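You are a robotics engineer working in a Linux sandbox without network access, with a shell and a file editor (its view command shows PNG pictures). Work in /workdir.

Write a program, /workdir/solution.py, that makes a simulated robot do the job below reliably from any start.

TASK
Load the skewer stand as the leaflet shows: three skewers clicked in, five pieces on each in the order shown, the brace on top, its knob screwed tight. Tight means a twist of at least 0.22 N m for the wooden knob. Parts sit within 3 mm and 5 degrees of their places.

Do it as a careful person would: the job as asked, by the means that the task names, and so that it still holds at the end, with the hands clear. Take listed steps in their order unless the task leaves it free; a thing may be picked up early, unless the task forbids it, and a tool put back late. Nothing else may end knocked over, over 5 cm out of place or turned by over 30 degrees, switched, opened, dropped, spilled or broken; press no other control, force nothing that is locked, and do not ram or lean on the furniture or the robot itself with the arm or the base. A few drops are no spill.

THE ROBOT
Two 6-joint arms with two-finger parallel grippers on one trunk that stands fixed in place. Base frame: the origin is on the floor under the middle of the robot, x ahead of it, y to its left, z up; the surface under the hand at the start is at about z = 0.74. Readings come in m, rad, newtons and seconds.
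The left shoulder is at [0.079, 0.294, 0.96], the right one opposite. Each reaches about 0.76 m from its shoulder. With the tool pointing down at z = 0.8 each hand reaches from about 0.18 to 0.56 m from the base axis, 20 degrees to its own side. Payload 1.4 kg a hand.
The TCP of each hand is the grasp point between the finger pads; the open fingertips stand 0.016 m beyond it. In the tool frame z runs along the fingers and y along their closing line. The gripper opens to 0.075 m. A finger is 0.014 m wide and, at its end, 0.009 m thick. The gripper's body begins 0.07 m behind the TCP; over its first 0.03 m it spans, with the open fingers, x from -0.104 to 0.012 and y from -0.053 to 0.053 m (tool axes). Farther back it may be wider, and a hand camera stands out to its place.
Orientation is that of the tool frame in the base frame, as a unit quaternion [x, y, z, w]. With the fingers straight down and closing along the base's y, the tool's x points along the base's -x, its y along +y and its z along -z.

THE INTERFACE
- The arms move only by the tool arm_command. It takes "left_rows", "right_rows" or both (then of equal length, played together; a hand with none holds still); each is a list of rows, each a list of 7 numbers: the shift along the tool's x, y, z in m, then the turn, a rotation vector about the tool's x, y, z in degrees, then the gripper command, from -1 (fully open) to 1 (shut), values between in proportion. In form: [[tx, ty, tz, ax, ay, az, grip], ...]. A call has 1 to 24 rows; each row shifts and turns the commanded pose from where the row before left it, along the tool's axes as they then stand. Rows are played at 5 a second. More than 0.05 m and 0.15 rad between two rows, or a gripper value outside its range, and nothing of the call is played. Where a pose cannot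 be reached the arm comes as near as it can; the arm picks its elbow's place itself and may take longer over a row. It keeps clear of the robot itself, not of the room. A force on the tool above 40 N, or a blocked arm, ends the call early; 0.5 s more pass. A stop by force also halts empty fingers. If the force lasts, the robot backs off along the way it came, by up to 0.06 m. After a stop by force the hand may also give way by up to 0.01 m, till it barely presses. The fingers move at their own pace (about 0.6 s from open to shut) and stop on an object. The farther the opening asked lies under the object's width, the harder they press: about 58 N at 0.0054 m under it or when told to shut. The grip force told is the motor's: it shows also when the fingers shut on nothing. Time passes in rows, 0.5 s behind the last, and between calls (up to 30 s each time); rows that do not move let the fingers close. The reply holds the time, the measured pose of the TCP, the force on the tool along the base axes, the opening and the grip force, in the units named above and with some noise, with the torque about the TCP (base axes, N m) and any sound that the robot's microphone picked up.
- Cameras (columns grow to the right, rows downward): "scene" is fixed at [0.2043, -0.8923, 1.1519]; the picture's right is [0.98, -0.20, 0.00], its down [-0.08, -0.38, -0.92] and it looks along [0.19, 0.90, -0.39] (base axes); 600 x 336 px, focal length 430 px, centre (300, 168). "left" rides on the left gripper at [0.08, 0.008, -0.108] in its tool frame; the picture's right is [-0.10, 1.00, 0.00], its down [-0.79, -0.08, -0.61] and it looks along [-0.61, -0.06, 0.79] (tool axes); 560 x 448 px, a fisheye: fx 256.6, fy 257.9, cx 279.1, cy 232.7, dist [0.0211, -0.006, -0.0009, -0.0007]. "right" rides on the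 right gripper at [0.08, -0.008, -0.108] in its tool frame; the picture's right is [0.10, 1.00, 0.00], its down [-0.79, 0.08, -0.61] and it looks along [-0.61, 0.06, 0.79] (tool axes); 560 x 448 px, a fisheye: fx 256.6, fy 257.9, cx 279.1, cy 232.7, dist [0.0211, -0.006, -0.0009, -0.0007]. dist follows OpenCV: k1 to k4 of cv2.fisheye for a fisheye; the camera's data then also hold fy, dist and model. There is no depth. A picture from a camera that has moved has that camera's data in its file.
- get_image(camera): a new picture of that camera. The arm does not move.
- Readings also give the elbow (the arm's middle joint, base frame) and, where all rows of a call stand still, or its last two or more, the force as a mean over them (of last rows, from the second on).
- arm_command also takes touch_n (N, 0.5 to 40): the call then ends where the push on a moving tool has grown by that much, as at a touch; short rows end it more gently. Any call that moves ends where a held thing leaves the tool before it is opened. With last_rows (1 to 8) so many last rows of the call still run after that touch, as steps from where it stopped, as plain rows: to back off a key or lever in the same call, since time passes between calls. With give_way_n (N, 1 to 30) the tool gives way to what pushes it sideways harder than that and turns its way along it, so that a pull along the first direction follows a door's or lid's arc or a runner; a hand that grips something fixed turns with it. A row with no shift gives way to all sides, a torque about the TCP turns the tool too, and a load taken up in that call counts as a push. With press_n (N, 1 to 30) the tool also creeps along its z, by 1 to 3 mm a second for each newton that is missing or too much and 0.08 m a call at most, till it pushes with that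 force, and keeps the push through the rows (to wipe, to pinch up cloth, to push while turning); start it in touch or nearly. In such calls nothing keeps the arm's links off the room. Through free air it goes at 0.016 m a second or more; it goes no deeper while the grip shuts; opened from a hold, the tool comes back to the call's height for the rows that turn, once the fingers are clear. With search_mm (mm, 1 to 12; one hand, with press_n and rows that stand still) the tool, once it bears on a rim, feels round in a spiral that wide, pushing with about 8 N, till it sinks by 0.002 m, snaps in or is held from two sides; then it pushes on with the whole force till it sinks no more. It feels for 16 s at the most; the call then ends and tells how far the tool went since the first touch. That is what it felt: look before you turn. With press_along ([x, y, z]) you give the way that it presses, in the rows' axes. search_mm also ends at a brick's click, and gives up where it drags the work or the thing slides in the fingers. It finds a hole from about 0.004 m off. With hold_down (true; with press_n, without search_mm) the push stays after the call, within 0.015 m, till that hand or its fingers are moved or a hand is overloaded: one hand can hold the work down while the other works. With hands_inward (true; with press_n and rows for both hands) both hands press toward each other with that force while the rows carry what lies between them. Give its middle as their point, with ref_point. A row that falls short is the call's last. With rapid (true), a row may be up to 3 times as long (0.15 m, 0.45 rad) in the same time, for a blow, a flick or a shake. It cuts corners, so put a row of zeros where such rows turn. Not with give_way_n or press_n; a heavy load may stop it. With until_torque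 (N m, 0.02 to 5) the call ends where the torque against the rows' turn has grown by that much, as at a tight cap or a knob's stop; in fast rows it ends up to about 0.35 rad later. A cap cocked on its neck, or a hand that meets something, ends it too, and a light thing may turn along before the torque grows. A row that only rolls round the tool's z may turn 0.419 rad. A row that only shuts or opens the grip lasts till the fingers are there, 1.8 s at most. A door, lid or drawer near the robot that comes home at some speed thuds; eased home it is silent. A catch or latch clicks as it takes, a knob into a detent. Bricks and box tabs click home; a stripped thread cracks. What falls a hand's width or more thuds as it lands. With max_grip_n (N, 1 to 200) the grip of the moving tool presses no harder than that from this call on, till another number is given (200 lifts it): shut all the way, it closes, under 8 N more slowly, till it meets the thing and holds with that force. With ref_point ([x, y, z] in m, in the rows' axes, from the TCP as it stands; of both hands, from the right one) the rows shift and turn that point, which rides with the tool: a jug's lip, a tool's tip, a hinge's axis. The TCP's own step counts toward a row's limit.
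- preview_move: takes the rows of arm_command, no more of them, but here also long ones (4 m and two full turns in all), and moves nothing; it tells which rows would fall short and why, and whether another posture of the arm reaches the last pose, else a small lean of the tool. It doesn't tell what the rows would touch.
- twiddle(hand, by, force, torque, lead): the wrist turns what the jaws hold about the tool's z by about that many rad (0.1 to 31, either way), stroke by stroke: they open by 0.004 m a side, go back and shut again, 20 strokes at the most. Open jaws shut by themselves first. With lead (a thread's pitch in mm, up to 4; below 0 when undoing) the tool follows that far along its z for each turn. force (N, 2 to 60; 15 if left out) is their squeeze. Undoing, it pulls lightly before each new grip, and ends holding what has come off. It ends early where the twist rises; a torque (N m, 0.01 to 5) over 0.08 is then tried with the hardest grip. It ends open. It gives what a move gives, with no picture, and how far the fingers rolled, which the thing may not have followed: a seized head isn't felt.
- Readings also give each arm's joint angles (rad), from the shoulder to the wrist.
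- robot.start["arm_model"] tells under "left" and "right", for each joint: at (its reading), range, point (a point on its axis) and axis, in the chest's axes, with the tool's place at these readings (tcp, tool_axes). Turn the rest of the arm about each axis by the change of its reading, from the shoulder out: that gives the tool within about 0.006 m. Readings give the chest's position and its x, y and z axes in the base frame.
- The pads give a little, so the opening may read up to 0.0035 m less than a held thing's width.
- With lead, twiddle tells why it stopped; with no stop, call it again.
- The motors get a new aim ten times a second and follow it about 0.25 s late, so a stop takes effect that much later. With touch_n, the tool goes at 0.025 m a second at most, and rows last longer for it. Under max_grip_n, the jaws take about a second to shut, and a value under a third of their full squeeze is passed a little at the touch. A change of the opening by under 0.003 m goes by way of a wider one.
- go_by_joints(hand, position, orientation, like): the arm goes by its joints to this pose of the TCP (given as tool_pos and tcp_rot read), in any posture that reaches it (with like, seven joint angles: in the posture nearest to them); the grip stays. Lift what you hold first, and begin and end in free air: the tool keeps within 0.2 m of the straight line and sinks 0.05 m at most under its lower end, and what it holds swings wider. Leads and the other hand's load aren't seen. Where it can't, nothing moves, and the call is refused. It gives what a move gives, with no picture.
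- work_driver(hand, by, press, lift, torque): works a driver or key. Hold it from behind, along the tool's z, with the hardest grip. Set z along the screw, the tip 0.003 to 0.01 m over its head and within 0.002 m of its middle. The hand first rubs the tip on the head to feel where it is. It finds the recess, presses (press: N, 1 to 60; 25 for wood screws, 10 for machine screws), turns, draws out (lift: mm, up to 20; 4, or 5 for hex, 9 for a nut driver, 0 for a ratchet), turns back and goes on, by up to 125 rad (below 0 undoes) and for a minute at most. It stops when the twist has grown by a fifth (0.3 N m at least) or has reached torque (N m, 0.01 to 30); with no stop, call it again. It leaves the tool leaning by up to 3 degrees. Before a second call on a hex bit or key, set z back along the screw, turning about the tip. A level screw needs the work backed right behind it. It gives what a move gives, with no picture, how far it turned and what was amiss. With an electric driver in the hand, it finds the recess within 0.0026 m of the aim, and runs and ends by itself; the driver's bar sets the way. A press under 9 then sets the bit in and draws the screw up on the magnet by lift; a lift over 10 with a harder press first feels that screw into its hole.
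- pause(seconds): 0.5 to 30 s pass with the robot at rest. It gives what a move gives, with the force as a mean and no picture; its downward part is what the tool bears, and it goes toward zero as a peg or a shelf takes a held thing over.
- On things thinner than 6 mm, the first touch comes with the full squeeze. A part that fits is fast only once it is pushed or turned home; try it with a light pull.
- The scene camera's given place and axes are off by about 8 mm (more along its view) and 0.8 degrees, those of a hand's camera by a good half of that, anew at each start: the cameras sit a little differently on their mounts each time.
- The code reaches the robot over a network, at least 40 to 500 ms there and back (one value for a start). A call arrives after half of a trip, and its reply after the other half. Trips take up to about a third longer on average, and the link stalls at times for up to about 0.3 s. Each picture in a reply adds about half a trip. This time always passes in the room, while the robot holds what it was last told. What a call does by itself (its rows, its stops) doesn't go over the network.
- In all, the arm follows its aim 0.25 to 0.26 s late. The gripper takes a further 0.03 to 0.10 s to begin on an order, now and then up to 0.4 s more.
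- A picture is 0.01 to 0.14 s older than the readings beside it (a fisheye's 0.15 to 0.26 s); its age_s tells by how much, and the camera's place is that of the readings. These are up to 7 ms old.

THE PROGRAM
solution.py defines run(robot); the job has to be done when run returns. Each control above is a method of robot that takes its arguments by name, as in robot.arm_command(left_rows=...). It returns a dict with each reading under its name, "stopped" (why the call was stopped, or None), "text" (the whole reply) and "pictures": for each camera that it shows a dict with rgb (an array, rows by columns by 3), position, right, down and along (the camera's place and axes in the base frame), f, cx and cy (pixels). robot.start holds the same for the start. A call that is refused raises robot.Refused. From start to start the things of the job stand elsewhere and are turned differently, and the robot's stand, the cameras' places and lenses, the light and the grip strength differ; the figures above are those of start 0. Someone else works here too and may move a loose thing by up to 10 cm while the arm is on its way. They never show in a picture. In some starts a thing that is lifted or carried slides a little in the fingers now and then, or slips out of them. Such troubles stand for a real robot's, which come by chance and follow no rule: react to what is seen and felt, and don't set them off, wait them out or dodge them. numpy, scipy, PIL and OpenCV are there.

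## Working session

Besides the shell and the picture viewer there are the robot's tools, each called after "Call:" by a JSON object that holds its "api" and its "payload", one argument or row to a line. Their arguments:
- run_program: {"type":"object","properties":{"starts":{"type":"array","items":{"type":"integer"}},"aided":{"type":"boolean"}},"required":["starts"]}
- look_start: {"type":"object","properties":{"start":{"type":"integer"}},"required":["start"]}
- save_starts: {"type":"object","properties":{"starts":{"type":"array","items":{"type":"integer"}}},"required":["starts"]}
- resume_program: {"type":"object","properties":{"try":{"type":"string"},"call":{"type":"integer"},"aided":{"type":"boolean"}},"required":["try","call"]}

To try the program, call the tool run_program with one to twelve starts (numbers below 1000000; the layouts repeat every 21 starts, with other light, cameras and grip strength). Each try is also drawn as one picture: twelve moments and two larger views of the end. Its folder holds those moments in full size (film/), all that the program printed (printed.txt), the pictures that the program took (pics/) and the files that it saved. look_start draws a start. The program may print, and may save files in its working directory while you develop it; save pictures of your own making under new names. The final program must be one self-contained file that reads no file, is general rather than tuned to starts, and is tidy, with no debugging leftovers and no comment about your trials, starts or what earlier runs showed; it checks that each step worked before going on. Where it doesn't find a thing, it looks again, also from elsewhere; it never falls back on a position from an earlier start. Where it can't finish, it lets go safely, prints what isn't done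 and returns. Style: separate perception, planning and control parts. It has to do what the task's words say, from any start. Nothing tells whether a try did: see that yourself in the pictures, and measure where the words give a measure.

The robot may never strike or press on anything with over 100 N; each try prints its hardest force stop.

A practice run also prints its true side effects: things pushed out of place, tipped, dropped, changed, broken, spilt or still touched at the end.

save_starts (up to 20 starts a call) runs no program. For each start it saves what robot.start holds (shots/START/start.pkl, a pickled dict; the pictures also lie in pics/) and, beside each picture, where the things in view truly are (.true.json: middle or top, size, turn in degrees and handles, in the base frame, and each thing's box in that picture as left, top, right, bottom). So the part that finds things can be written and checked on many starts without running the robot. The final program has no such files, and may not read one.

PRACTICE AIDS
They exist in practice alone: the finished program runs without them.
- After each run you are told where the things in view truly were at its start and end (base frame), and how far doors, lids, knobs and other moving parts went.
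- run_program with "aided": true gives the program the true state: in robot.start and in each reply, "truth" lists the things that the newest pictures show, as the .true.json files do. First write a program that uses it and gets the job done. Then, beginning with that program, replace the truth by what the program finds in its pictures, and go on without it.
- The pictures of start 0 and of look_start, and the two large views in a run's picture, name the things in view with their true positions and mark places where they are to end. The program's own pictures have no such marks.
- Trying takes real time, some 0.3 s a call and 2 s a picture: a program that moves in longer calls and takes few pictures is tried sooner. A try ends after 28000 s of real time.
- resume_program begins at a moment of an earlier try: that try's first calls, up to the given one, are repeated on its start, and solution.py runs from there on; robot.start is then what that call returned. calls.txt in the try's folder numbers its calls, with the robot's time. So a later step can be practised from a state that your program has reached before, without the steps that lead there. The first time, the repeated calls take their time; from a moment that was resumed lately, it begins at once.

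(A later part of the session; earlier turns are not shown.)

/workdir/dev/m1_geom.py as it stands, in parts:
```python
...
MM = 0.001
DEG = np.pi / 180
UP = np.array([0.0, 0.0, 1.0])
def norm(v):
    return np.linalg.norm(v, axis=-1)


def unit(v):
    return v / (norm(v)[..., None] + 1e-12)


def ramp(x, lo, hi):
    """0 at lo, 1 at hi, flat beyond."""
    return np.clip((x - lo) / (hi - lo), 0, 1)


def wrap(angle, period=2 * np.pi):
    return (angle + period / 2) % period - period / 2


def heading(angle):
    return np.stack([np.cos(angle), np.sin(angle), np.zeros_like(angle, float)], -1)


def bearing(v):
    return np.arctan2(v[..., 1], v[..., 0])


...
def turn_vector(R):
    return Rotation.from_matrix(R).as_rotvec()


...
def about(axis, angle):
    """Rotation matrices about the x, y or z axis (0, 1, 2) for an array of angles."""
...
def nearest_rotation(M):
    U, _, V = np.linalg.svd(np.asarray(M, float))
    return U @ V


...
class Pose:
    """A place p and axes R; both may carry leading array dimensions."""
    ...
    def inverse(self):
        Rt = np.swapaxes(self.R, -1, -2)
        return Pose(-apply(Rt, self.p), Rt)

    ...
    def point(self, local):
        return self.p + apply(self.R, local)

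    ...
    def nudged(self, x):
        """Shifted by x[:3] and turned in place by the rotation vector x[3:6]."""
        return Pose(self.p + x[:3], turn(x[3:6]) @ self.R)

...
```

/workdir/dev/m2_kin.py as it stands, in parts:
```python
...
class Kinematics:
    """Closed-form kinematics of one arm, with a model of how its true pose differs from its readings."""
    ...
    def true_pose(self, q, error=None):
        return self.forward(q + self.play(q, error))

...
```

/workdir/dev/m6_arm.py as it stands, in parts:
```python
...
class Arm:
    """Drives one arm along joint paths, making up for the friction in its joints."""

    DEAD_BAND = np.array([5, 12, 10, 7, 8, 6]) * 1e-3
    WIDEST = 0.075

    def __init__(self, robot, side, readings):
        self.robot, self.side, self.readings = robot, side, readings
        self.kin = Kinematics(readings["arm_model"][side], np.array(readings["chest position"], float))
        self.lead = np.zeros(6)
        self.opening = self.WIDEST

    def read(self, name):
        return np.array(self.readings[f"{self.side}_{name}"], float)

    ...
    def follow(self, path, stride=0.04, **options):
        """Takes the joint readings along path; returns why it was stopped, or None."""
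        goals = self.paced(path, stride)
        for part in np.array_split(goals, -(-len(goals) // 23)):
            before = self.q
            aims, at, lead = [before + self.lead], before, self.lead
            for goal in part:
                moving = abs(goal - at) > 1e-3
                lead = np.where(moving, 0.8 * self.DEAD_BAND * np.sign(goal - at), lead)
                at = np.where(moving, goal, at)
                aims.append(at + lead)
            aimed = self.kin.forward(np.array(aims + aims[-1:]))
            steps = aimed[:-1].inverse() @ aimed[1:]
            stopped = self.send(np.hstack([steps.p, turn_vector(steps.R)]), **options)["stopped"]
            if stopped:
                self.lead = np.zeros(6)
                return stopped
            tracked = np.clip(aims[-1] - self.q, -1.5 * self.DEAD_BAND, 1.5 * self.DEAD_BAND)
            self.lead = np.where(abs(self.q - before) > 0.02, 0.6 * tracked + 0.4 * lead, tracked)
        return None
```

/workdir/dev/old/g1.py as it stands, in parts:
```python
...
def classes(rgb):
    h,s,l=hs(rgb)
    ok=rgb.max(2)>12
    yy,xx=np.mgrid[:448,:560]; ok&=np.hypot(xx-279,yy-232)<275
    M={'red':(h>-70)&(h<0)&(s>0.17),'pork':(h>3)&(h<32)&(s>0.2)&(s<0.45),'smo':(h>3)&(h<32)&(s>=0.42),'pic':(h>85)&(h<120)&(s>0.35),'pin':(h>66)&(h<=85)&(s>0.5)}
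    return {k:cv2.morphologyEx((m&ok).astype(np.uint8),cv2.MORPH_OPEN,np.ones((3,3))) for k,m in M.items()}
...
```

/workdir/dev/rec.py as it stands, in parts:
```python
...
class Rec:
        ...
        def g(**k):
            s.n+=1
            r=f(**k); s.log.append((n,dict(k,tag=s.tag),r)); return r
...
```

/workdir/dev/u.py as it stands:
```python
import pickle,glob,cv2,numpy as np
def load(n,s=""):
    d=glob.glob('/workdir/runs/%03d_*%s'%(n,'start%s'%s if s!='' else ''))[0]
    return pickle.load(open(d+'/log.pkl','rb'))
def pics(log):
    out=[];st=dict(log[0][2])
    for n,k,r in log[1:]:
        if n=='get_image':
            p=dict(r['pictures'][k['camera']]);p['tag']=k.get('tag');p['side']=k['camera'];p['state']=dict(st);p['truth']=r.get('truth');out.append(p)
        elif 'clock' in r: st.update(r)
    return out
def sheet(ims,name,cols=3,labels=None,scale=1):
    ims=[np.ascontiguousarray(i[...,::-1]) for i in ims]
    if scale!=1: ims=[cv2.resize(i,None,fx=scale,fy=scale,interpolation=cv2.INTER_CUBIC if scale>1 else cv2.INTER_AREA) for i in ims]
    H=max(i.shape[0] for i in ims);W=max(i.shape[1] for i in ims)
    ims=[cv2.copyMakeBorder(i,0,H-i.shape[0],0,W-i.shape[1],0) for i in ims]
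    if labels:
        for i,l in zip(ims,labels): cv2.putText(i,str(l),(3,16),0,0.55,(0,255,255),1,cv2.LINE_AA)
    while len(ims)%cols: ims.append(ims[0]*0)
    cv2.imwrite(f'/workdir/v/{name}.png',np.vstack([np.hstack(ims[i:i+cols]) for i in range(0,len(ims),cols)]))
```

```bash
cd /workdir/dev; python - <<'EOF'
s=open('m6_arm.py').read()
s=s.replace("""                self.lead = np.zeros(6)
                return stopped
            tracked = np.clip(aims[-1] - self.q, -1.5 * self.DEAD_BAND, 1.5 * self.DEAD_BAND)
            self.lead = np.where(abs(self.q - before) > 0.02, 0.6 * tracked + 0.4 * lead, tracked)
""","""                self.lead, self.doubt = np.zeros(6), 0.7
                return stopped
            self.lead = aims[-1] - self.q
            if norm(self.q - before) > 0.1:
                self.lead += self.doubt * (lead - self.lead)
                self.doubt = max(0.1, self.doubt / 2)
""").replace("""        self.lead = np.zeros(6)
        self.opening""","""        self.lead, self.doubt = np.zeros(6), 0.1
        self.opening""").replace("0.8 * self.DEAD_BAND","0.9 * self.DEAD_BAND").replace("[5, 12, 10, 7, 8, 6]","[5, 11, 11, 7, 7, 6]")
open('m6_arm.py','w').write(s)
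EOF
cat > m3_view.py <<'EOF'
# ======================================================================================
# Perception: pictures, outlines and model fitting
# ======================================================================================

FINGER_OUTLINE = np.array([[-31.1, 0.7, -13.4], [-17.9, -0.3, 1.0], [-5.7, -0.7, 12.3], [-4.1, -0.7, 14.0],
                           [4.8, -0.5, 14.0], [6.3, 1.5, 15.6], [5.3, 5.4, -1.3], [5.7, 7.0, -11.6],
                           [5.2, 16.6, -33.7]]) * MM
FINGER_ROOT = np.array([[-75, 0, -52], [5, 0, -45], [5, 28, -55]]) * MM


def sample(image, uv):
    flat = np.asarray(uv, np.float32).reshape(-1, 2)
    pad = -len(flat) % 256
    grid = np.pad(flat, ((0, pad), (0, 0))).reshape(-1, 256, 2)
    values = cv2.remap(image, grid, None, cv2.INTER_LINEAR).reshape((-1,) + image.shape[2:])
    return values[:len(flat)].reshape(np.shape(uv)[:-1] + image.shape[2:])


def camera_pose(picture):
    axes = np.transpose([picture["right"], picture["down"], picture["along"]])
    return Pose(picture["position"], nearest_rotation(axes))


class View:
    """One fisheye picture of a hand camera: its optics, its pose and its colour classes."""

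    def __init__(self, picture, tool, mount, gap):
        self.image = np.asarray(picture["rgb"], np.float32)
        self.focal = np.array([picture["f"], picture["fy"]])
        self.centre = np.array([picture["cx"], picture["cy"]])
        self.bend = np.r_[picture["dist"][::-1], 1.0]
        self.tool, self.mount, self.gap = tool, mount, gap
        grey = self.image[385:445, 230:330].mean((0, 1))
        level = np.log(cv2.GaussianBlur(self.image, (0, 0), 0.7) + 3) - np.log(grey + 3)
        red, yellow = level[..., 0] - level[..., 1], level[..., 1] - level[..., 2] - 0.02
        self.hue, self.chroma, self.light = np.arctan2(yellow, red) / DEG, np.hypot(red, yellow), level.mean(2)
        self.classes = {}
        self.free = self._past_the_gripper()

    def _past_the_gripper(self):
        free = np.zeros(self.light.shape, np.uint8)
        cv2.circle(free, tuple(int(c) for c in self.centre), 270, 1, -1)
        free[:3], free[338:] = 0, 0
        for side in (-1, 1):
            finger = (np.vstack([FINGER_OUTLINE, FINGER_ROOT]) + [0, self.gap / 2, 0]) * [1, side, 1]
            hull = cv2.convexHull(self.pixels(self.mount.inverse().points(finger)).round().astype(np.int32))
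            cv2.fillPoly(free, [hull], 0)
            cv2.polylines(free, [hull], True, 0, 3)
        return free.astype(np.float32)

    @property
    def pose(self):
        return self.tool @ self.mount

    def from_tool(self, tool):
        """The same picture, taken to be made with the tool at another pose."""
        other = copy.copy(self)
        other.tool = tool
        return other

    def pixels(self, local):
        off_axis = norm(local[..., :2]) + 1e-12
        angle = np.arctan2(off_axis, local[..., 2])
        radius = angle * np.polyval(self.bend, angle ** 2)
        return local[..., :2] * (radius / off_axis)[..., None] * self.focal + self.centre

    def project(self, points):
        pose = self.pose
        return self.pixels((np.asarray(points) - pose.p) @ pose.R)

    def rays(self, uv):
        flat = (np.asarray(uv, float) - self.centre) / self.focal
        angle = radius = norm(flat) + 1e-12
        for _ in range(5):
            angle = radius / np.polyval(self.bend, angle ** 2)
        local = np.concatenate([flat * (np.sin(angle) / radius)[..., None], np.cos(angle)[..., None]], -1)
        return local @ self.pose.R.T

    def on_level(self, uv, height):
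        """Where the rays through uv meet the level plane at height."""
        rays, eye = self.rays(uv), self.pose.p
        return eye + rays * ((height - eye[2]) / np.minimum(rays[..., 2], -0.02))[..., None]

    def sees(self, points):
        return sample(self.free, self.project(points)) > 0.99

    def at(self, name, points):
        return sample(self.colour(name), self.project(points))

    def colour(self, name):
        """How much each pixel looks like the named material, from 0 to 1."""
        if name not in self.classes:
            self.classes[name] = MATERIALS[name](self).astype(np.float32)
        return self.classes[name]

    def tinted(self, hues, chromas):
        return ramp(self.hue, *hues[:2]) * ramp(self.hue, *hues[:1:-1]) * ramp(self.chroma, *chromas)

    def blobs(self, name, least=12):
        """The pixels of each patch of a material."""
        mask = (self.colour(name) * self.free > 0.5).astype(np.uint8)
        count, labels, stats, _ = cv2.connectedComponentsWithStats(mask, connectivity=4)
        return [np.argwhere(labels[y:y + h, x:x + w] == i)[:, ::-1] + [x, y]
                for i, (x, y, w, h, area) in enumerate(stats) if i and area >= least]


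MATERIALS = {
    "onion": lambda v: v.tinted((-80, -60, -8, 4), (0.10, 0.2)),
    "pork": lambda v: v.tinted((-5, 5, 28, 38), (0.12, 0.22)),
    "sausage": lambda v: v.tinted((-5, 5, 30, 40), (0.2, 0.4)),
    "pickle": lambda v: v.tinted((78, 86, 115, 130), (0.22, 0.42)),
    "pineapple": lambda v: v.tinted((60, 68, 84, 90), (0.3, 0.55)),
    "brass": lambda v: v.tinted((50, 62, 86, 95), (0.3, 0.7)),
    "dark": lambda v: ramp(v.chroma, 0.24, 0.12) * ramp(v.light, 0.55, 0.3),
    "steel": lambda v: ramp(v.chroma, 0.3, 0.15) * ramp(v.light, 0.0, 0.3),
    "white": lambda v: ramp(v.chroma, 0.24, 0.16) * ramp(v.light, 0.6, 0.9),
    "shade": lambda v: -v.light,
}


def lathe(*profile, corners=36):
    """Points on a body of revolution given as (radius, height) pairs in mm."""
    circle = heading(np.arange(corners) * 2 * np.pi / corners)
    return np.vstack([radius * circle + height * UP for radius, height in profile]) * MM


def silhouette(view, pose, body, spacing=3.0):
    """Evenly spaced points of a convex body on its outline, their pixels and outward normals."""
    eye = pose.inverse() @ view.pose
    sight = body - eye.p
    along = unit(sight.mean(0))
    across = unit(np.cross(along, eye.R[:, 1]))
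    flat = sight @ np.stack([across, np.cross(along, across)], 1) / np.maximum(sight @ along, 1e-3)[:, None]
    first = body[cv2.convexHull((flat * 1000).astype(np.float32), returnPoints=False)[:, 0]]
    loop = np.vstack([first, first[:1]])
    into_camera = eye.inverse()
    run = np.r_[0, np.cumsum(norm(np.diff(view.pixels(into_camera.points(loop)), axis=0)) + 1e-9)]
    at = np.linspace(0, run[-1], int(np.clip(run[-1] / spacing, 16, 140)), endpoint=False) + 1e-3
    points, ahead = (np.stack([np.interp(s, run, c) for c in loop.T], 1) for s in (at, at + 0.01))
    uv = view.pixels(into_camera.points(points))
    normal = unit((view.pixels(into_camera.points(ahead)) - uv)[:, ::-1] * [1, -1])
    return points, uv, normal * np.sign(np.sum(normal * (uv - uv.mean(0))))


def find_edges(view, material, uv, normal, reach):
    """Where the material ends along each normal, to a fraction of a pixel, and whether it does."""
    steps = np.arange(-reach - 3, reach + 3.01, 0.5)
    line = uv[:, None] + normal[:, None] * steps[:, None]
    total = np.cumsum(np.pad(sample(view.colour(material), line), ((0, 0), (1, 0))), 1)
    k = np.arange(6, len(steps) - 6)
    drop = (total[:, k] - total[:, k - 6] - total[:, k + 7] + total[:, k + 1]) / 6
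    best = np.argmax(drop - 0.25 * (steps[k] / reach) ** 2, 1)
    found, offset = drop[np.arange(len(uv)), best] > 0.3, steps[k][best]
    for _ in range(2):
        across = offset[:, None] + np.arange(-3, 3.01, 0.5)
        rgb = sample(view.image, uv[:, None] + normal[:, None] * across[..., None])
        inner, outer = rgb[:, :3].mean(1), rgb[:, -3:].mean(1)
        contrast = np.sum((inner - outer) ** 2, 1) + 1e-6
        share = np.einsum("nsc,nc->ns", rgb[:, 2:-2] - outer[:, None], inner - outer) / contrast[:, None]
        offset = offset + np.clip(np.clip(share, 0, 1).sum(1) * 0.5 - 2.25, -1, 1) * (contrast > 100)
    return uv + normal * offset[:, None], found


def trace(view, pose, parts, reach):
    """Matches the outline of a thing made of convex (material, body) parts to the picture."""
    outlines = [silhouette(view, pose, body) for _, body in parts]
    matches = []
    for (material, _), (points, uv, normal) in zip(parts, outlines):
        edge, found = find_edges(view, material, uv, normal, reach)
        open_ = sample(view.free, uv + 1.5 * normal) > 0.99
        for (other, _), (_, rim, _) in zip(parts, outlines):
            if other == material and rim is not uv:
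                rim = rim.astype(np.float32)
                open_ &= [cv2.pointPolygonTest(rim, tuple(map(float, p)), False) < 0 for p in uv + 2 * normal]
        matches.append((points[open_], edge[open_], normal[open_], found[open_]))
    return [np.concatenate(column) for column in zip(*matches)]


class Fit:
    """The parameters x of place(x) that lay a thing's outline on its edges in the views.

    spread is how far x is expected to lie from zero. agreement is the share of the outline in sight
    that lies on edges, support the number of those points, and information the inverse covariance of x.
    """

    EDGE_NOISE = 0.6

    def __init__(self, views, parts, place, spread, reaches=(5, 3, 2), start=None):
        spread = np.asarray(spread, float)
        scaled = np.zeros(len(spread)) if start is None else start / spread
        for reach in reaches:
            matches = [trace(view, place(scaled * spread), parts, reach) for view in views]
            found = np.concatenate([match[3] for match in matches])

            def misses(y):
                pose = place(y * spread)
                return np.concatenate([np.sum((view.project(pose.points(points)) - edge) * normal, 1)
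                                       for view, (points, edge, normal, _) in zip(views, matches)])

            for softness in (reach, reach / 2, reach / 4):
                miss = misses(scaled)
                slope = np.stack([misses(scaled + step) - miss for step in np.eye(len(spread)) * 1e-3], 1) * 1e3
                weight = found / (1 + (miss / softness) ** 2) / max(self.EDGE_NOISE, reach / 3) ** 2
                seen = slope.T @ (slope * weight[:, None])
                scaled = scaled - np.linalg.solve(seen + np.eye(len(spread)), slope.T @ (weight * miss) + scaled)
        good = found & (abs(misses(scaled)) < 0.9)
        self.x, self.pose = scaled * spread, place(scaled * spread)
        self.support, self.agreement = int(good.sum()), good.sum() / max(len(good), 12)
        self.information = seen / np.outer(spread, spread)


def fit_mount(views):
    """Where the camera truly sits on the hand, from the outline of the open fingers."""
    counts = [5, 6, 4, 1, 1, 5, 4, 7]
    rim = np.array([(a + (b - a) * (i + 0.5) / n, b - a)
                    for a, b, n in zip(FINGER_OUTLINE, FINGER_OUTLINE[1:], counts) for i in range(n)])
    view, mirror = views[0], np.array([1, -1, 1])
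    points = rim[:, 0] + [0, view.gap / 2, 0]
    points = view.mount.inverse().points(np.vstack([points, points * mirror]))
    ahead = points + 0.01 * np.vstack([rim[:, 1], -rim[:, 1] * mirror]) @ view.mount.R
    normal = unit((view.pixels(ahead) - view.pixels(points))[:, ::-1] * [1, -1])
    shifts = np.mgrid[-12:13, -12:13, -21:22:3].reshape(3, -1).T * MM
    uv = view.pixels(points - shifts[:, None])
    score = sum(np.clip(sample(v.light, uv + 1.5 * normal) - sample(v.light, uv - 1.5 * normal), -0.1, 0.3).mean(1)
                for v in views)
    shift = shifts[score.argmax()]
    for reach in (3, 2):
        edges = [find_edges(v, "shade", view.pixels(points - shift), normal, reach) for v in views]
        shift = least_squares(lambda s: np.concatenate([np.sum((view.pixels(points - s) - edge) * normal, 1)[found]
                                                        for edge, found in edges]),
                              shift, loss="cauchy", f_scale=0.5, x_scale=MM).x
    return Pose(view.mount.point(shift), view.mount.R)

EOF
cat > lib.py <<'EOF'
import glob as _g
for _f in sorted(_g.glob('/workdir/dev/m[0-9]*.py')): exec(compile(open(_f).read(),_f,'exec'))
from u import *
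import time
np.set_printoptions(suppress=True,precision=3,linewidth=200)
def setup(log):
    st=log[0][2];K={s:Kinematics(st['arm_model'][s],np.array(st['chest position'])) for s in ('left','right')};M={}
    for s in K:
        M[s]=Pose(st[s+'_tool_pos'],Rotation.from_quat(st[s+'_tcp_rot']).as_matrix()).inverse()@camera_pose(st['pictures'][s])
    return K,M
def mkview(p,K,M):
    s=p['side'];q=np.array(p['state'][s+'_joint angles'])[K[s].joints]
    v=View(p,K[s].true_pose(q),M[s],p['state'][s+'_finger_gap']);v.q=q;v.side=s;v.tag=p.get('tag');v.truth=p.get('truth');return v
def draw(view, items, crop=None, k=2):
    im = cv2.resize(view.image.astype(np.uint8), None, fx=k, fy=k, interpolation=cv2.INTER_CUBIC)
    for uv, col in items:
        for u in np.atleast_2d(uv):
            if np.all(np.abs(u)<5000): cv2.circle(im, (int((u[0] + .5) * k), int((u[1] + .5) * k)), 1 if k>1 else 0, col, -1)
    if crop is not None:
        x, y, r = [int(c * k) for c in crop]; im = cv2.getRectSubPix(im, (2 * r, 2 * r), (x, y))
    else: im=im[:350*k]
    return im
def overlay(v,pose,parts,reach=2):
    P,e,n,ok=trace(v,pose,parts,reach)
    return [(v.project(pose.points(P)),(0,255,255)),(e[ok],(255,0,0))]
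EOF
cat > t3.py <<'EOF'
from lib import *
ims=[]
for s in (0,2,7):
    log=load(7,s);K,M=setup(log);P=pics(log)
    for sd in K:
        V=[mkview(p,K,M) for p in P if p['side']==sd];t=time.time()
        m=fit_mount(V[:3]);m2=fit_mount(V[3:]);print(s,sd,(M[sd].R.T@(m.p-M[sd].p))*1000,(m.p-m2.p)*1000,time.time()-t);M[sd]=fit_mount(V)
    if s==2:
        for p in P:
            v=mkview(p,K,M);ims.append((v.image*(0.6+0.4*v.free[...,None])).astype(np.uint8)[:360])
sheet(ims,'a',3)
EOF
python t3.py
```

```text
0 left [ 1.636 -6.606  0.817] [ 0.01  -0.025  0.222] 0.485429048538208
0 right [-4.638 -1.74   6.118] [-0.04   0.016  0.155] 0.32504892349243164
2 left [0.469 1.254 6.65 ] [ 0.08  -0.015  0.011] 0.34935736656188965
2 right [3.405 2.458 9.251] [-0.039  0.043  0.29 ] 0.38074541091918945
7 left [-1.028  0.665 -0.934] [-0.023  0.051 -0.094] 0.32962465286254883
7 right [-0.67  1.69 -1.46] [-0.019  0.005 -0.017] 0.35518789291381836
```

View /workdir/v/a.png

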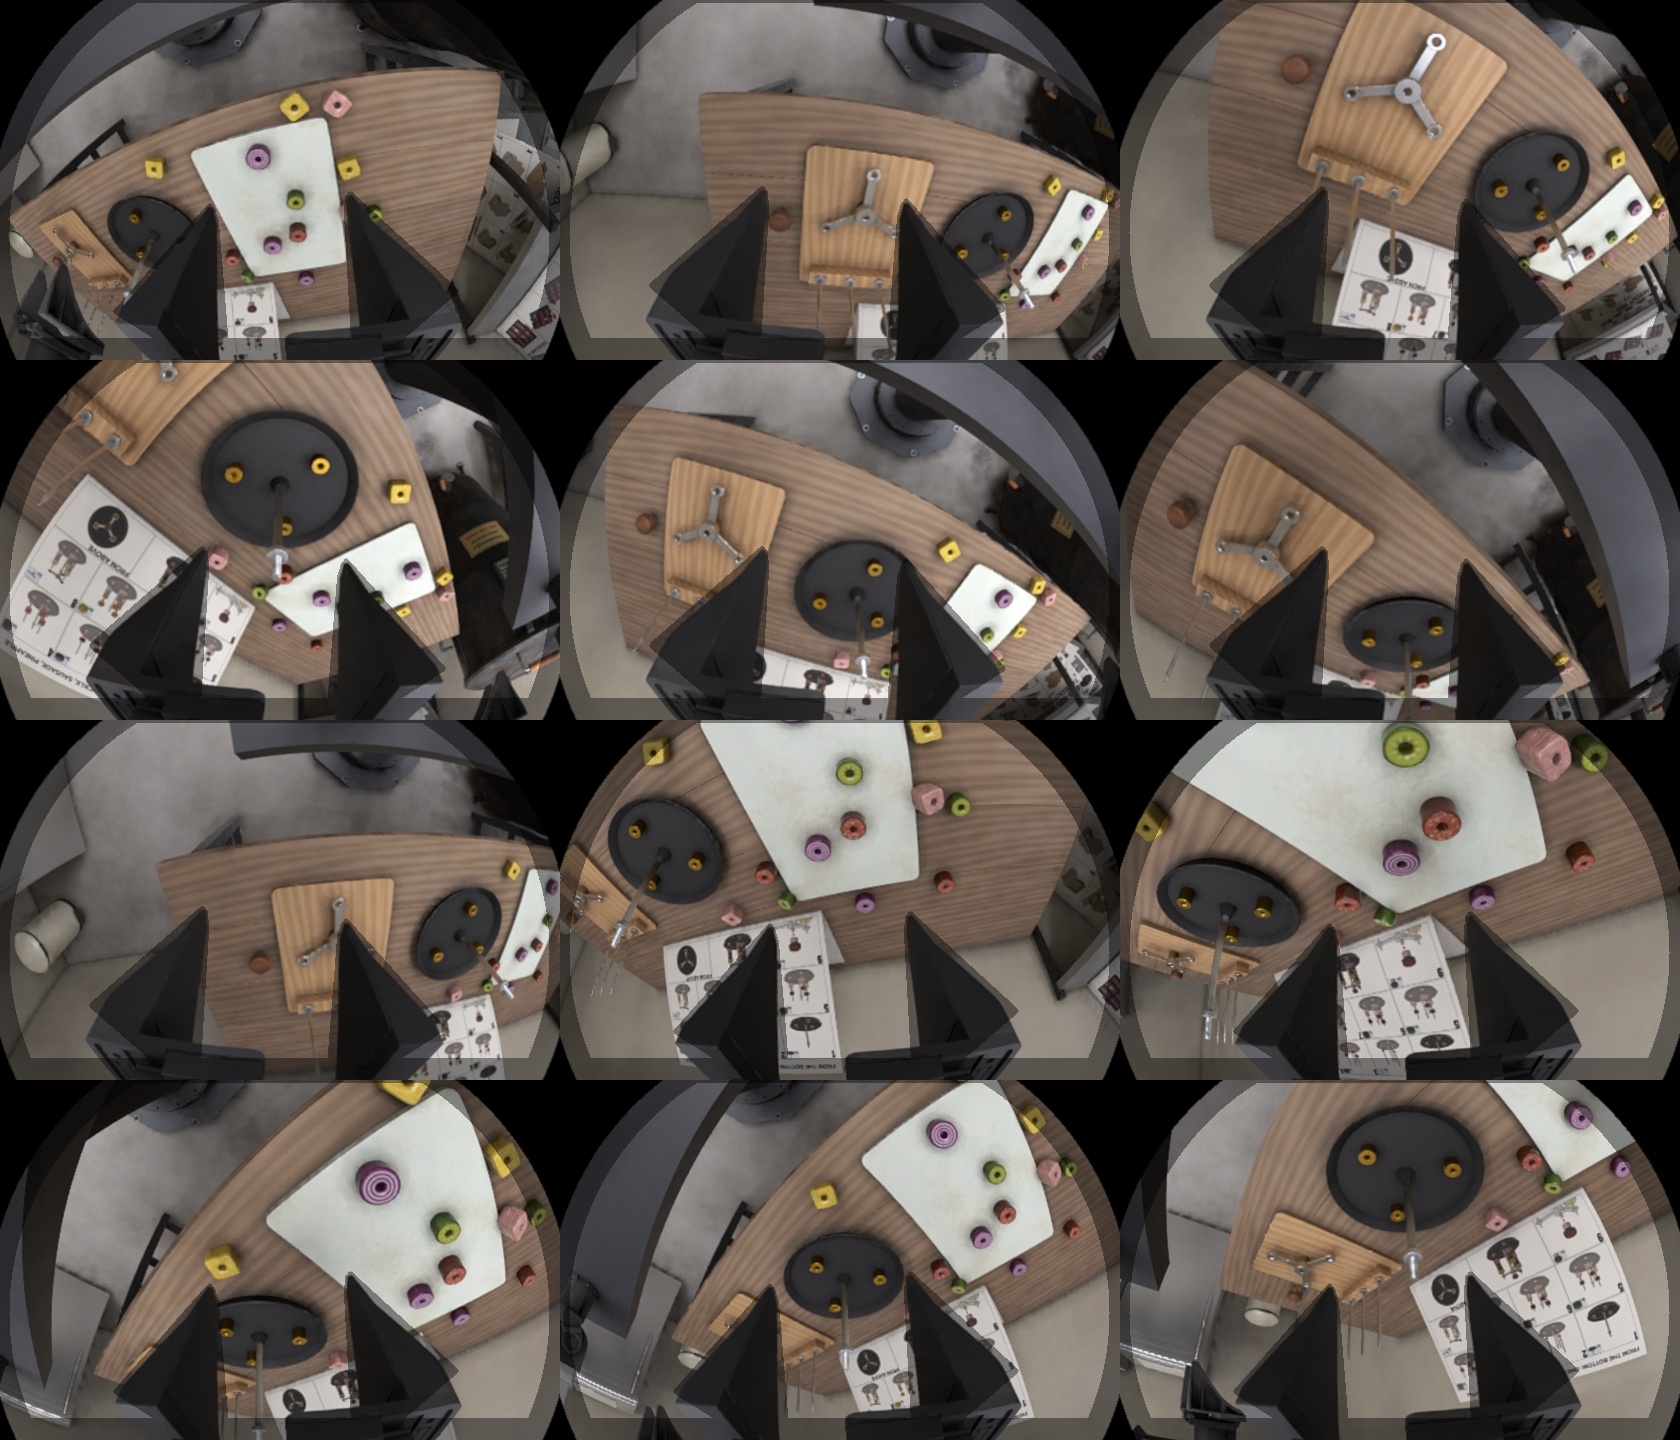

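```bash
cd /workdir/dev; cat > m4_things.py <<'EOF'
# ======================================================================================
# Perception: the things on the table
# ======================================================================================

TABLE = 0.74
BOARD = 0.010
SOCKETS = 64 * MM * heading(np.array([180, 60, -60]) * DEG)
RIM = ("dark", lathe((107.3, 18), corners=120))
SOCKET_PARTS = [("brass", lathe((10.6, 5), (10.6, 25)) + at) for at in SOCKETS]
STUD_PARTS = [("steel", lathe((10, 152), (10, 156))), ("steel", lathe((4, 156), (4, 182)))]


def on_table(xy, yaw=0.0, height=0.0):
    return Pose([xy[0], xy[1], TABLE + height], about(2, yaw))


def guess_stand(view):
    """A rough pose of the stand, from brass sockets on a dark tray."""
    spots = []
    for blob in view.blobs("brass"):
        spot = view.on_level(blob.mean(0), TABLE + 0.018)
        around = spot + 0.03 * heading(np.arange(12) * np.pi / 6)
        if 0.2 < spot[0] < 0.7 and abs(spot[1]) < 0.45 and view.at("dark", around).mean() > 0.6:
            spots.append(spot)
    disc = lathe((35, 18), (90, 18), corners=18)
    best, least = None, 0.75
    for a, b in itertools.permutations(spots, 2):
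        if abs(norm(b - a) - norm(SOCKETS[1] - SOCKETS[0])) < 0.025:
            yaw = bearing(b - a) - bearing(SOCKETS[1] - SOCKETS[0])
            middle = (a + b) / 2 - about(2, yaw) @ (SOCKETS[0] + SOCKETS[1]) / 2
            pose = on_table(middle, wrap(yaw, 120 * DEG))
            points = pose.points(disc)
            score = view.at("dark", points)[view.sees(points)].sum() / max(view.sees(points).sum(), 20)
            if score > least:
                best, least = pose, score
    return best


def fit_stand(view, stand, parts, doubt, reaches):
    """The stand in a picture whose own pose is uncertain by doubt (shift, turn)."""
    relative = view.pose.inverse() @ stand
    return Fit([view], parts, lambda x: view.pose.nudged(-x) @ relative, np.repeat(doubt, 3), reaches)


def calibrate(sightings):
    """Sets each arm's joint errors from (kinematics, readings, view, stand fit); returns the stand's pose."""
    arms = list({id(s[0]): s[0] for s in sightings}.values())
    spread = Kinematics.ERROR_SPREAD
    slack = np.diag(np.repeat([1.5 * MM, 0.25 * DEG], 3) ** 2)
    whiten = [np.linalg.cholesky(np.linalg.inv(np.linalg.inv(fit.information + np.eye(6)) + slack)).T
              for *_, fit in sightings]
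    first = sightings[0][3].pose

    def misses(x):
        errors = x[3:].reshape(len(arms), -1)
        stand, rows = on_table(x[:2], x[2]), [errors.ravel()]
        for (kin, q, view, fit), weights in zip(sightings, whiten):
            seen = stand @ fit.pose.inverse() @ view.pose
            reckoned = kin.true_pose(q, errors[arms.index(kin)] * spread) @ view.mount
            rows.append(weights @ np.r_[reckoned.p - seen.p, turn_vector(reckoned.R @ seen.R.T)])
        return np.concatenate(rows)

    start = np.r_[first.p[:2], bearing(first.R[:, 0]), np.zeros(len(arms) * len(spread))]
    x = least_squares(misses, least_squares(misses, start, x_scale="jac").x, loss="cauchy", f_scale=2.5,
                      x_scale="jac").x
    for kin, error in zip(arms, x[3:].reshape(len(arms), -1)):
        kin.error = error * spread
    return on_table(x[:2], x[2])

EOF
cat >> lib.py <<'EOF'
def calibrated(log,n=99,verbose=False,parts=None):
    K,M=setup(log);P=pics(log)
    for sd in K:
        V=[mkview(p,K,M) for p in P[:n] if p['side']==sd and p['state'][sd+'_finger_gap']>0.07]
        if V: M[sd]=fit_mount(V[:6])
    parts=parts or [RIM]+SOCKET_PARTS;S=[]
    for p in P[:n]:
        v=mkview(p,K,M);g=guess_stand(v)
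        if g is None:
            if verbose: print('no guess')
            continue
        f=fit_stand(v,g,parts,(0.02,4*DEG),(12,8,4,2))
        if verbose: print(v.side,g.p,f.pose.p,f.support,round(f.agreement,2))
        if f.agreement>0.6: S.append((K[v.side],v.q,v,f))
    stand=calibrate(S)
    S=[]
    for p in P[:n]:
        v=mkview(p,K,M);f=fit_stand(v,stand,parts,(0.004,0.6*DEG),(5,3,2))
        if f.agreement>0.6: S.append((K[v.side],v.q,v,f))
    stand=calibrate(S)
    return K,M,stand,[mkview(p,K,M) for p in P]
EOF
cat > t4.py <<'EOF'
from lib import *
ims=[]
for s in (0,2,7):
    log=load(7,s);t=time.time();K,M,stand,V=calibrated(log,verbose=s==2)
    print(s,stand.p,bearing(stand.R[:,0])/DEG,time.time()-t,V[0].truth[0]['centre'])
    for sd in K: print(sd,K[sd].error/DEG)
    for v in V:
        f=fit_stand(v,stand,[RIM]+SOCKET_PARTS,(0.004,0.6*DEG),(5,3,2))
        sd=np.sqrt(np.diag(np.linalg.inv(f.information+np.eye(6))))
        print('  ',v.side[0],(f.x[:3]*1000).round(1),(f.x[3:]/DEG).round(2),f.support,round(f.agreement,2),(sd[:3]*1000).round(1),(sd[3:]/DEG).round(2))
        if s==2: ims.append(draw(v,overlay(v,f.pose,[RIM]+SOCKET_PARTS+STUD_PARTS),(*v.project(stand.p+[0,0,0.07]),100),k=2))
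sheet(ims,'a',4)
EOF
python t4.py
```

```text
0 [ 0.358 -0.116  0.74 ] 0.21203511170003386 5.725192308425903 [0.365, -0.12, 0.831]
left [ 0.316  0.368 -0.243  2.569  1.34  -4.732  0.027  0.041  0.288]
right [-0.331 -0.42   1.036  0.872 -1.555  1.551  0.097  0.045  0.671]
   l [ 0.8 -1.9  0.1] [-0.11 -0.17 -0.37] 106 0.85 [3.7 1.8 3.3] [0.28 0.28 0.41]
   r [0.3 8.3 1.9] [-0.76 -0.3   0.43] 108 0.65 [3.  1.9 2.1] [0.26 0.26 0.49]
   r [ 0.2 -1.8 -0.9] [ 0.13  0.13 -0.1 ] 155 0.82 [1.7 0.8 1.4] [0.2  0.2  0.22]
   r [ 0.4 -4.9 -2.1] [ 0.82  0.06 -0.05] 134 0.85 [2.  1.8 0.7] [0.31 0.33 0.2 ]
   r [-3.  -0.9 -1.2] [ 0.22 -0.5  -0.01] 173 0.9 [2.  1.9 1.2] [0.28 0.31 0.22]
   r [0.1 1.3 1.8] [-0.35  0.17 -0.06] 133 0.78 [1.3 1.2 1. ] [0.19 0.17 0.28]
   r [-0.7  0.3 -0.5] [ 0.26 -0.02  0.03] 131 0.81 [2.5 1.6 1.9] [0.22 0.24 0.35]
   l [0.2 0.3 1.3] [-0.22  0.38  0.1 ] 105 0.95 [2.7 0.8 3.4] [0.3  0.3  0.31]
   l [-0.   0.9  1.7] [ 0.11 -0.14  0.22] 120 0.92 [2.  1.3 1.9] [0.17 0.15 0.28]
   l [0.8 0.2 0. ] [-0.01  0.27  0.15] 80 0.9 [3.5 1.3 2. ] [0.27 0.17 0.56]
   l [-0.8 -0.6 -0.9] [ 0.16 -0.19 -0.06] 104 0.79 [2.6 1.8 2.2] [0.3  0.24 0.37]
   l [-2.   0.9 -1.9] [ 0.14 -0.41  0.05] 166 0.84 [1.7 1.1 1.2] [0.22 0.22 0.24]
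left [ 0.416 -0.031  0.74 ] [ 0.433 -0.058  0.708] 72 0.78
right [ 0.478 -0.093  0.74 ] [ 0.483 -0.09   0.734] 75 0.66
right [ 0.485 -0.072  0.74 ] [ 0.485 -0.072  0.739] 130 0.87
right [ 0.475 -0.059  0.74 ] [ 0.473 -0.062  0.747] 177 0.89
right [ 0.48  -0.068  0.74 ] [ 0.474 -0.071  0.749] 136 0.95
right [ 0.485 -0.071  0.74 ] [ 0.478 -0.078  0.748] 119 0.88
right [ 0.474 -0.104  0.74 ] [ 0.482 -0.095  0.731] 107 0.76
left [ 0.437 -0.038  0.74 ] [ 0.442 -0.056  0.724] 140 0.83
no guess
no guess
left [ 0.439 -0.023  0.74 ] [ 0.454 -0.039  0.715] 119 0.77
left [ 0.45  -0.034  0.74 ] [ 0.455 -0.04   0.727] 192 0.96
2 [ 0.467 -0.094  0.74 ] -3.320128845806621 5.132471799850464 [0.465, -0.07, 0.831]
left [ 2.847  0.264 -0.66  -4.699 -0.771  0.345 -0.096  0.057  1.064]
right [-3.704 -0.225  0.501  2.1   -0.889 -2.759  0.02   0.047  0.219]
   l [ 3.2 -8.3  3. ] [ 0.39 -0.19 -0.27] 61 0.69 [4.5 3.5 7.4] [0.6  0.47 0.62]
   r [0.7 1.3 0.3] [ 0.09 -0.12  0.01] 88 0.79 [3.4 2.7 4. ] [0.33 0.33 0.46]
   r [-1.1 -1.7  0.1] [ 0.04 -0.02 -0.06] 129 0.86 [2.4 1.2 2.1] [0.23 0.22 0.35]
   r [-3.7 -1.4 -3.4] [-0.07 -0.66  0.06] 179 0.9 [1.5 1.5 1. ] [0.24 0.24 0.23]
   r [-1.7  0.8 -3.4] [-0.19 -0.65 -0.07] 135 0.95 [1.9 2.4 2.2] [0.29 0.33 0.28]
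   r [0.  1.  0.6] [-0.25 -0.04  0.13] 120 0.89 [1.7 2.  2. ] [0.19 0.22 0.34]
   r [1.  1.5 0.5] [ 0.44  0.   -0.11] 110 0.79 [3.1 2.7 2.7] [0.24 0.27 0.44]
   l [-1.5  0.2 -1.4] [-0.37 -0.2  -0.2 ] 137 0.82 [2.3 1.  1.6] [0.19 0.2  0.32]
   l [-1.1  1.   1.5] [-0.04 -0.09  0.13] 155 0.86 [1.7 0.5 1. ] [0.12 0.12 0.28]
   l [-1.7  0.4  1.7] [0.01 0.13 0.31] 110 0.87 [2.3 1.9 1.8] [0.18 0.2  0.42]
   l [ 1.  -2.9  3.3] [ 0.63  0.32 -0.08] 113 0.73 [2.2 2.1 2.3] [0.26 0.25 0.4 ]
   l [-2.4  0.7 -3.9] [ 0.03 -0.46  0.19] 191 0.96 [1.2 1.1 1. ] [0.18 0.19 0.2 ]
7 [ 0.439 -0.117  0.74 ] 0.5042510365486561 4.978442668914795 [0.421, -0.121, 0.831]
left [-0.704 -0.147 -0.804 -2.198  0.318  0.653  0.017 -0.012  0.551]
right [ 0.598 -1.091  0.659 -4.655 -0.07   2.651  0.082  0.046  0.104]
   l [ 1.2  1.3 -0.5] [-0.28 -0.03 -0.16] 98 0.77 [4.3 2.7 3.4] [0.3  0.3  0.51]
   r [2.4 5.9 3.1] [-0.67 -0.05 -0.02] 106 0.69 [3.1 2.4 2.3] [0.27 0.26 0.53]
   r [-1.   1.2 -0.6] [-0.26 -0.35  0.18] 133 0.72 [2.2 1.2 1.5] [0.22 0.21 0.37]
   r [-0.6 -6.  -2.4] [0.68 0.03 0.02] 138 0.86 [1.9 1.7 0.8] [0.27 0.31 0.2 ]
   r [-2.4 -1.9 -1.5] [ 0.2  -0.32 -0.18] 163 0.93 [1.4 2.  1.5] [0.26 0.25 0.25]
   r [0.8 0.1 0.4] [-0.16  0.03  0.2 ] 127 0.81 [1.5 1.8 1.5] [0.2  0.21 0.34]
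   r [-1.  -1.6  1.3] [ 0.34  0.08 -0.22] 119 0.79 [2.6 2.2 2.3] [0.23 0.26 0.39]
   l [ 0.6 -0.5 -0.6] [-0.13 -0.01  0.1 ] 106 0.89 [2.8 0.9 3.2] [0.28 0.27 0.33]
   l [-0.3  0.   1.4] [0.08 0.04 0.1 ] 128 0.86 [2.2 0.9 1.6] [0.16 0.15 0.31]
   l [-2.6  2.1  2.1] [0.1  0.14 0.31] 71 0.85 [4.9 2.8 1.9] [0.27 0.2  0.83]
   l [ 1.1 -4.4  3.8] [ 0.88 -0.06 -0.05] 90 0.66 [3.1 2.4 2.3] [0.3  0.29 0.53]
   l [-2.7  2.4 -5.1] [-0.17 -0.47 -0.13] 171 0.87 [1.6 1.2 1.2] [0.2  0.21 0.26]
```

View /workdir/v/a.png

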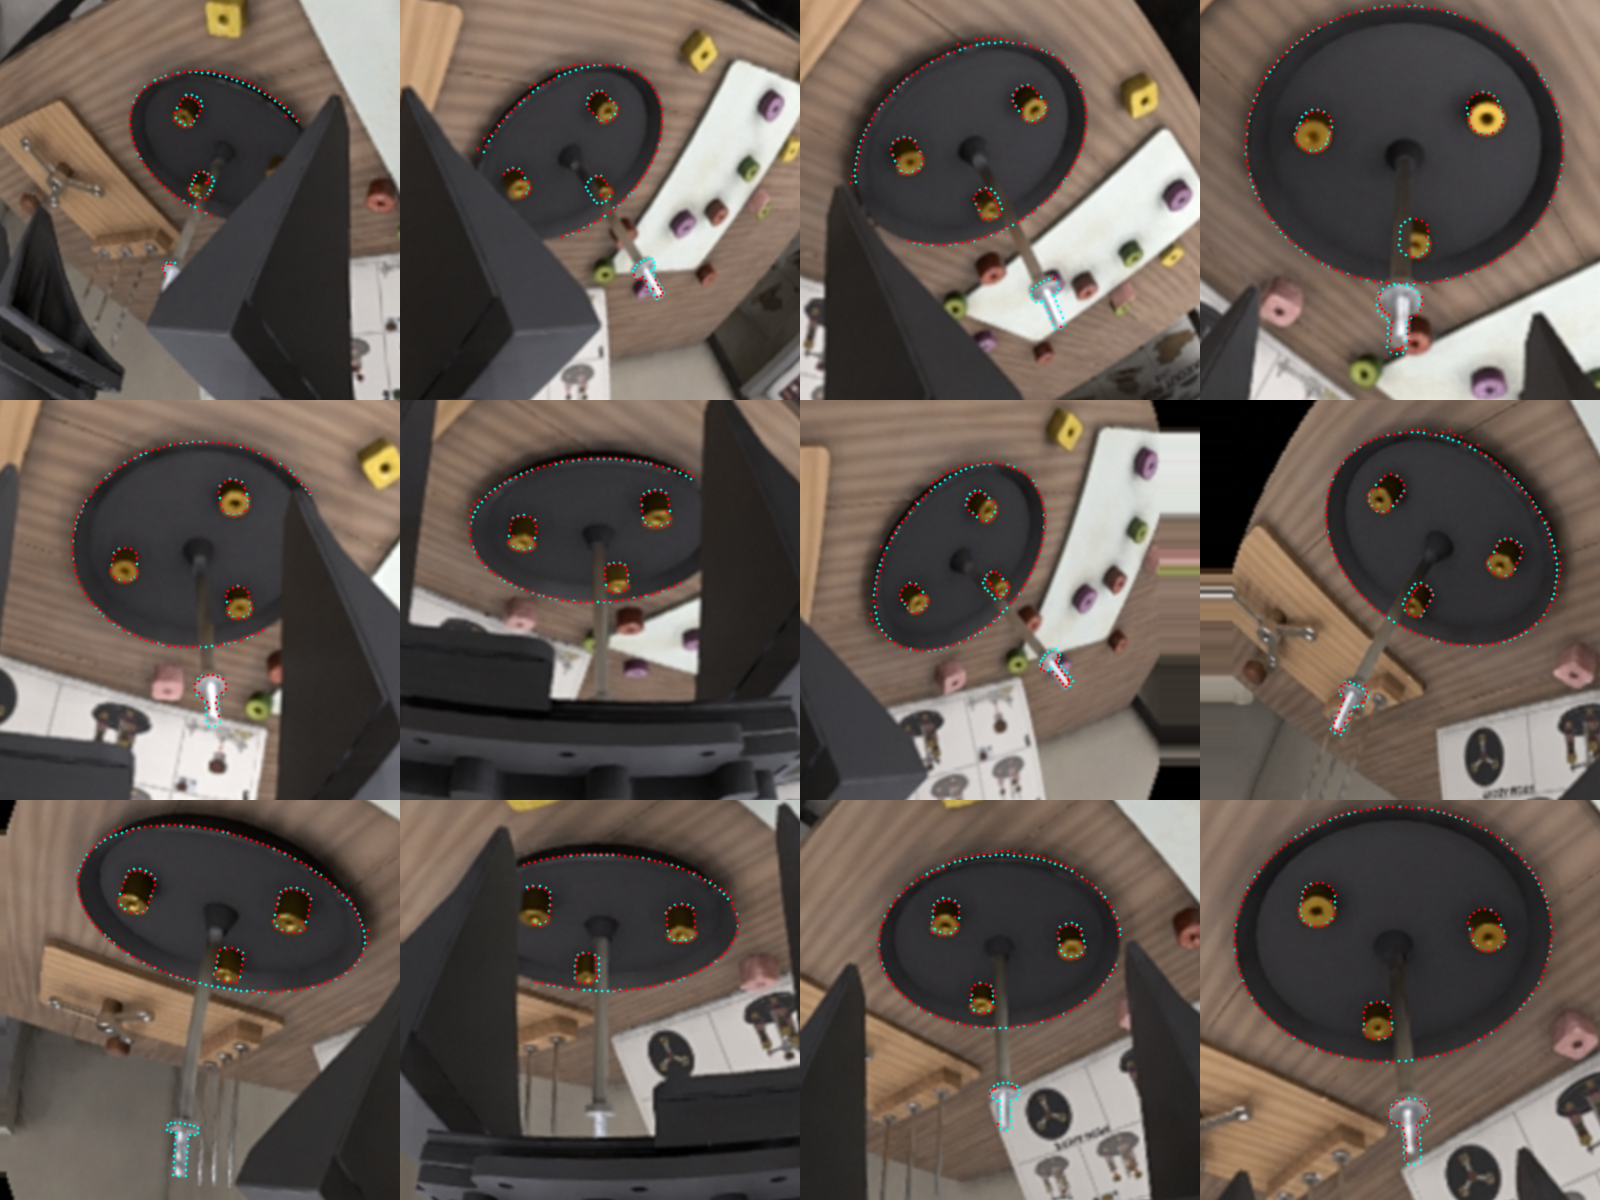

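```bash
cd /workdir/dev; cat > t5.py <<'EOF'
from lib import *
import json,collections
S=collections.defaultdict(list)
for s in range(40):
    st=pickle.load(open(f'../shots/{s}/start.pkl','rb'));K,M=setup([(0,0,st)])
    for sd in K:
        v=View(st['pictures'][sd],K[sd].start,M[sd],0.075)
        T=json.load(open(f'../shots/{s}/pics/000_{sd}.true.json'))['things']
        for t in T:
            k=[k for k in ('onion','pork','pickle','sausage','pineapple') if k in t['name']]
            if not k or 'box' not in t: continue
            k=k[0];x0,y0,x1,y1=t['box'];x0=max(x0,0);y0=max(y0,0)
            if min(x1-x0,y1-y0)<13 or v.free[y0:y1,x0:x1].mean()<0.99: continue
            m=cv2.erode((v.colour(k)[y0:y1,x0:x1]>0.5).astype(np.uint8),np.ones((3,3)))>0
            if m.sum()<25: S['fail'+k].append((s,sd,m.sum()));continue
            g=lambda a:a[y0:y1,x0:x1][m]
            S[k].append([np.median(g(v.hue)),np.median(g(v.chroma)),np.median(g(v.light)),*np.percentile(g(v.chroma),[10,90]),*np.percentile(g(v.hue),[10,90]),m.mean()])
for k,a in S.items():
    if k.startswith('fail'): print(k,len(a),a[:8]);continue
    a=np.array(a);print(k,len(a));print(np.percentile(a,[0,3,50,97,100],axis=0).round(2))
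EOF
python t5.py
```

```text
onion 151
[[-37.24   0.22  -0.12   0.17   0.27 -40.21 -31.01   0.2 ]
 [-36.55   0.23   0.08   0.19   0.33 -38.84 -30.26   0.23]
 [-31.71   0.31   0.77   0.26   0.53 -33.92 -26.16   0.44]
 [-26.67   0.52   0.99   0.29   1.   -29.32 -20.96   0.63]
 [-25.7    0.73   1.07   0.55   1.1  -28.43 -18.2    0.7 ]]
pork 144
[[13.04  0.23  0.42  0.19  0.26  8.32 18.13  0.07]
 [14.95  0.25  0.49  0.21  0.29 10.52 20.7   0.25]
 [18.98  0.3   0.74  0.26  0.35 15.68 23.74  0.45]
 [23.31  0.33  1.01  0.29  0.39 20.35 28.54  0.71]
 [25.53  0.34  1.11  0.3   0.45 21.54 31.41  0.89]]
pickle 162
[[ 89.85   0.47  -0.16   0.36   0.65  86.9   91.8    0.13]
 [ 90.42   0.54  -0.05   0.41   0.71  88.86  92.88   0.18]
 [ 92.94   0.68   0.42   0.57   0.89  90.95  99.73   0.42]
 [ 99.22   0.78   0.76   0.65   1.15  92.75 108.85   0.61]
 [101.46   0.85   0.81   0.67   1.27  94.51 111.52   0.76]]
sausage 136
[[16.63  0.42 -0.18  0.34  0.47 10.67 24.22  0.07]
 [20.74  0.45  0.05  0.38  0.55 16.35 24.78  0.16]
 [22.89  0.51  0.46  0.44  0.62 20.4  27.53  0.31]
 [26.53  0.59  0.69  0.49  0.83 22.81 31.44  0.5 ]
 [28.16  0.63  0.75  0.5   1.   24.69 32.46  0.61]]
pineapple 112
[[76.74  0.56  0.1   0.47  0.76 73.22 78.06  0.09]
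 [77.21  0.66  0.44  0.54  0.8  73.96 78.69  0.25]
 [78.93  0.79  0.76  0.65  0.94 76.28 79.98  0.46]
 [80.76  0.85  0.97  0.69  1.14 78.73 82.74  0.72]
 [81.35  0.86  1.06  0.74  1.48 79.1  84.78  0.81]]
failpork 1 [(1, 'right', np.int64(23))]
failonion 1 [(12, 'right', np.int64(0))]
failsausage 3 [(12, 'right', np.int64(0)), (12, 'right', np.int64(15)), (15, 'right', np.int64(3))]
```

```bash
cd /workdir/dev; cat > t6.py <<'EOF'
from lib import *
ims=[]
for s in (0,2,7):
    log=load(7,s);K,M,stand,V=calibrated(log)
    g=np.mgrid[0.12:0.85:0.002,0.5:-0.7:-0.002].transpose(1,2,0)[::-1];G=np.concatenate([g,np.full(g.shape[:2]+(1,),0.75)],-1)
    acc=0;W=1e-9
    for v in V:
        v=v.from_tool(v.tool);f=fit_stand(v,stand,[RIM]+SOCKET_PARTS,(0.004,0.6*DEG),(5,3,2))
        uv=v.project(G);d=G-v.pose.p;w=(sample(v.free,uv)>0.99)*(d[...,2]**2/norm(d)**4)**4
        grey=v.image[385:445,230:330].mean((0,1))
        acc=acc+sample(v.image,uv)/grey*55*w[...,None];W=W+w
    ims.append(np.clip(acc/W[...,None],0,255).astype(np.uint8))
sheet(ims,'a',2,scale=1.4)
EOF
python t6.py
```

```text
(no output)
```

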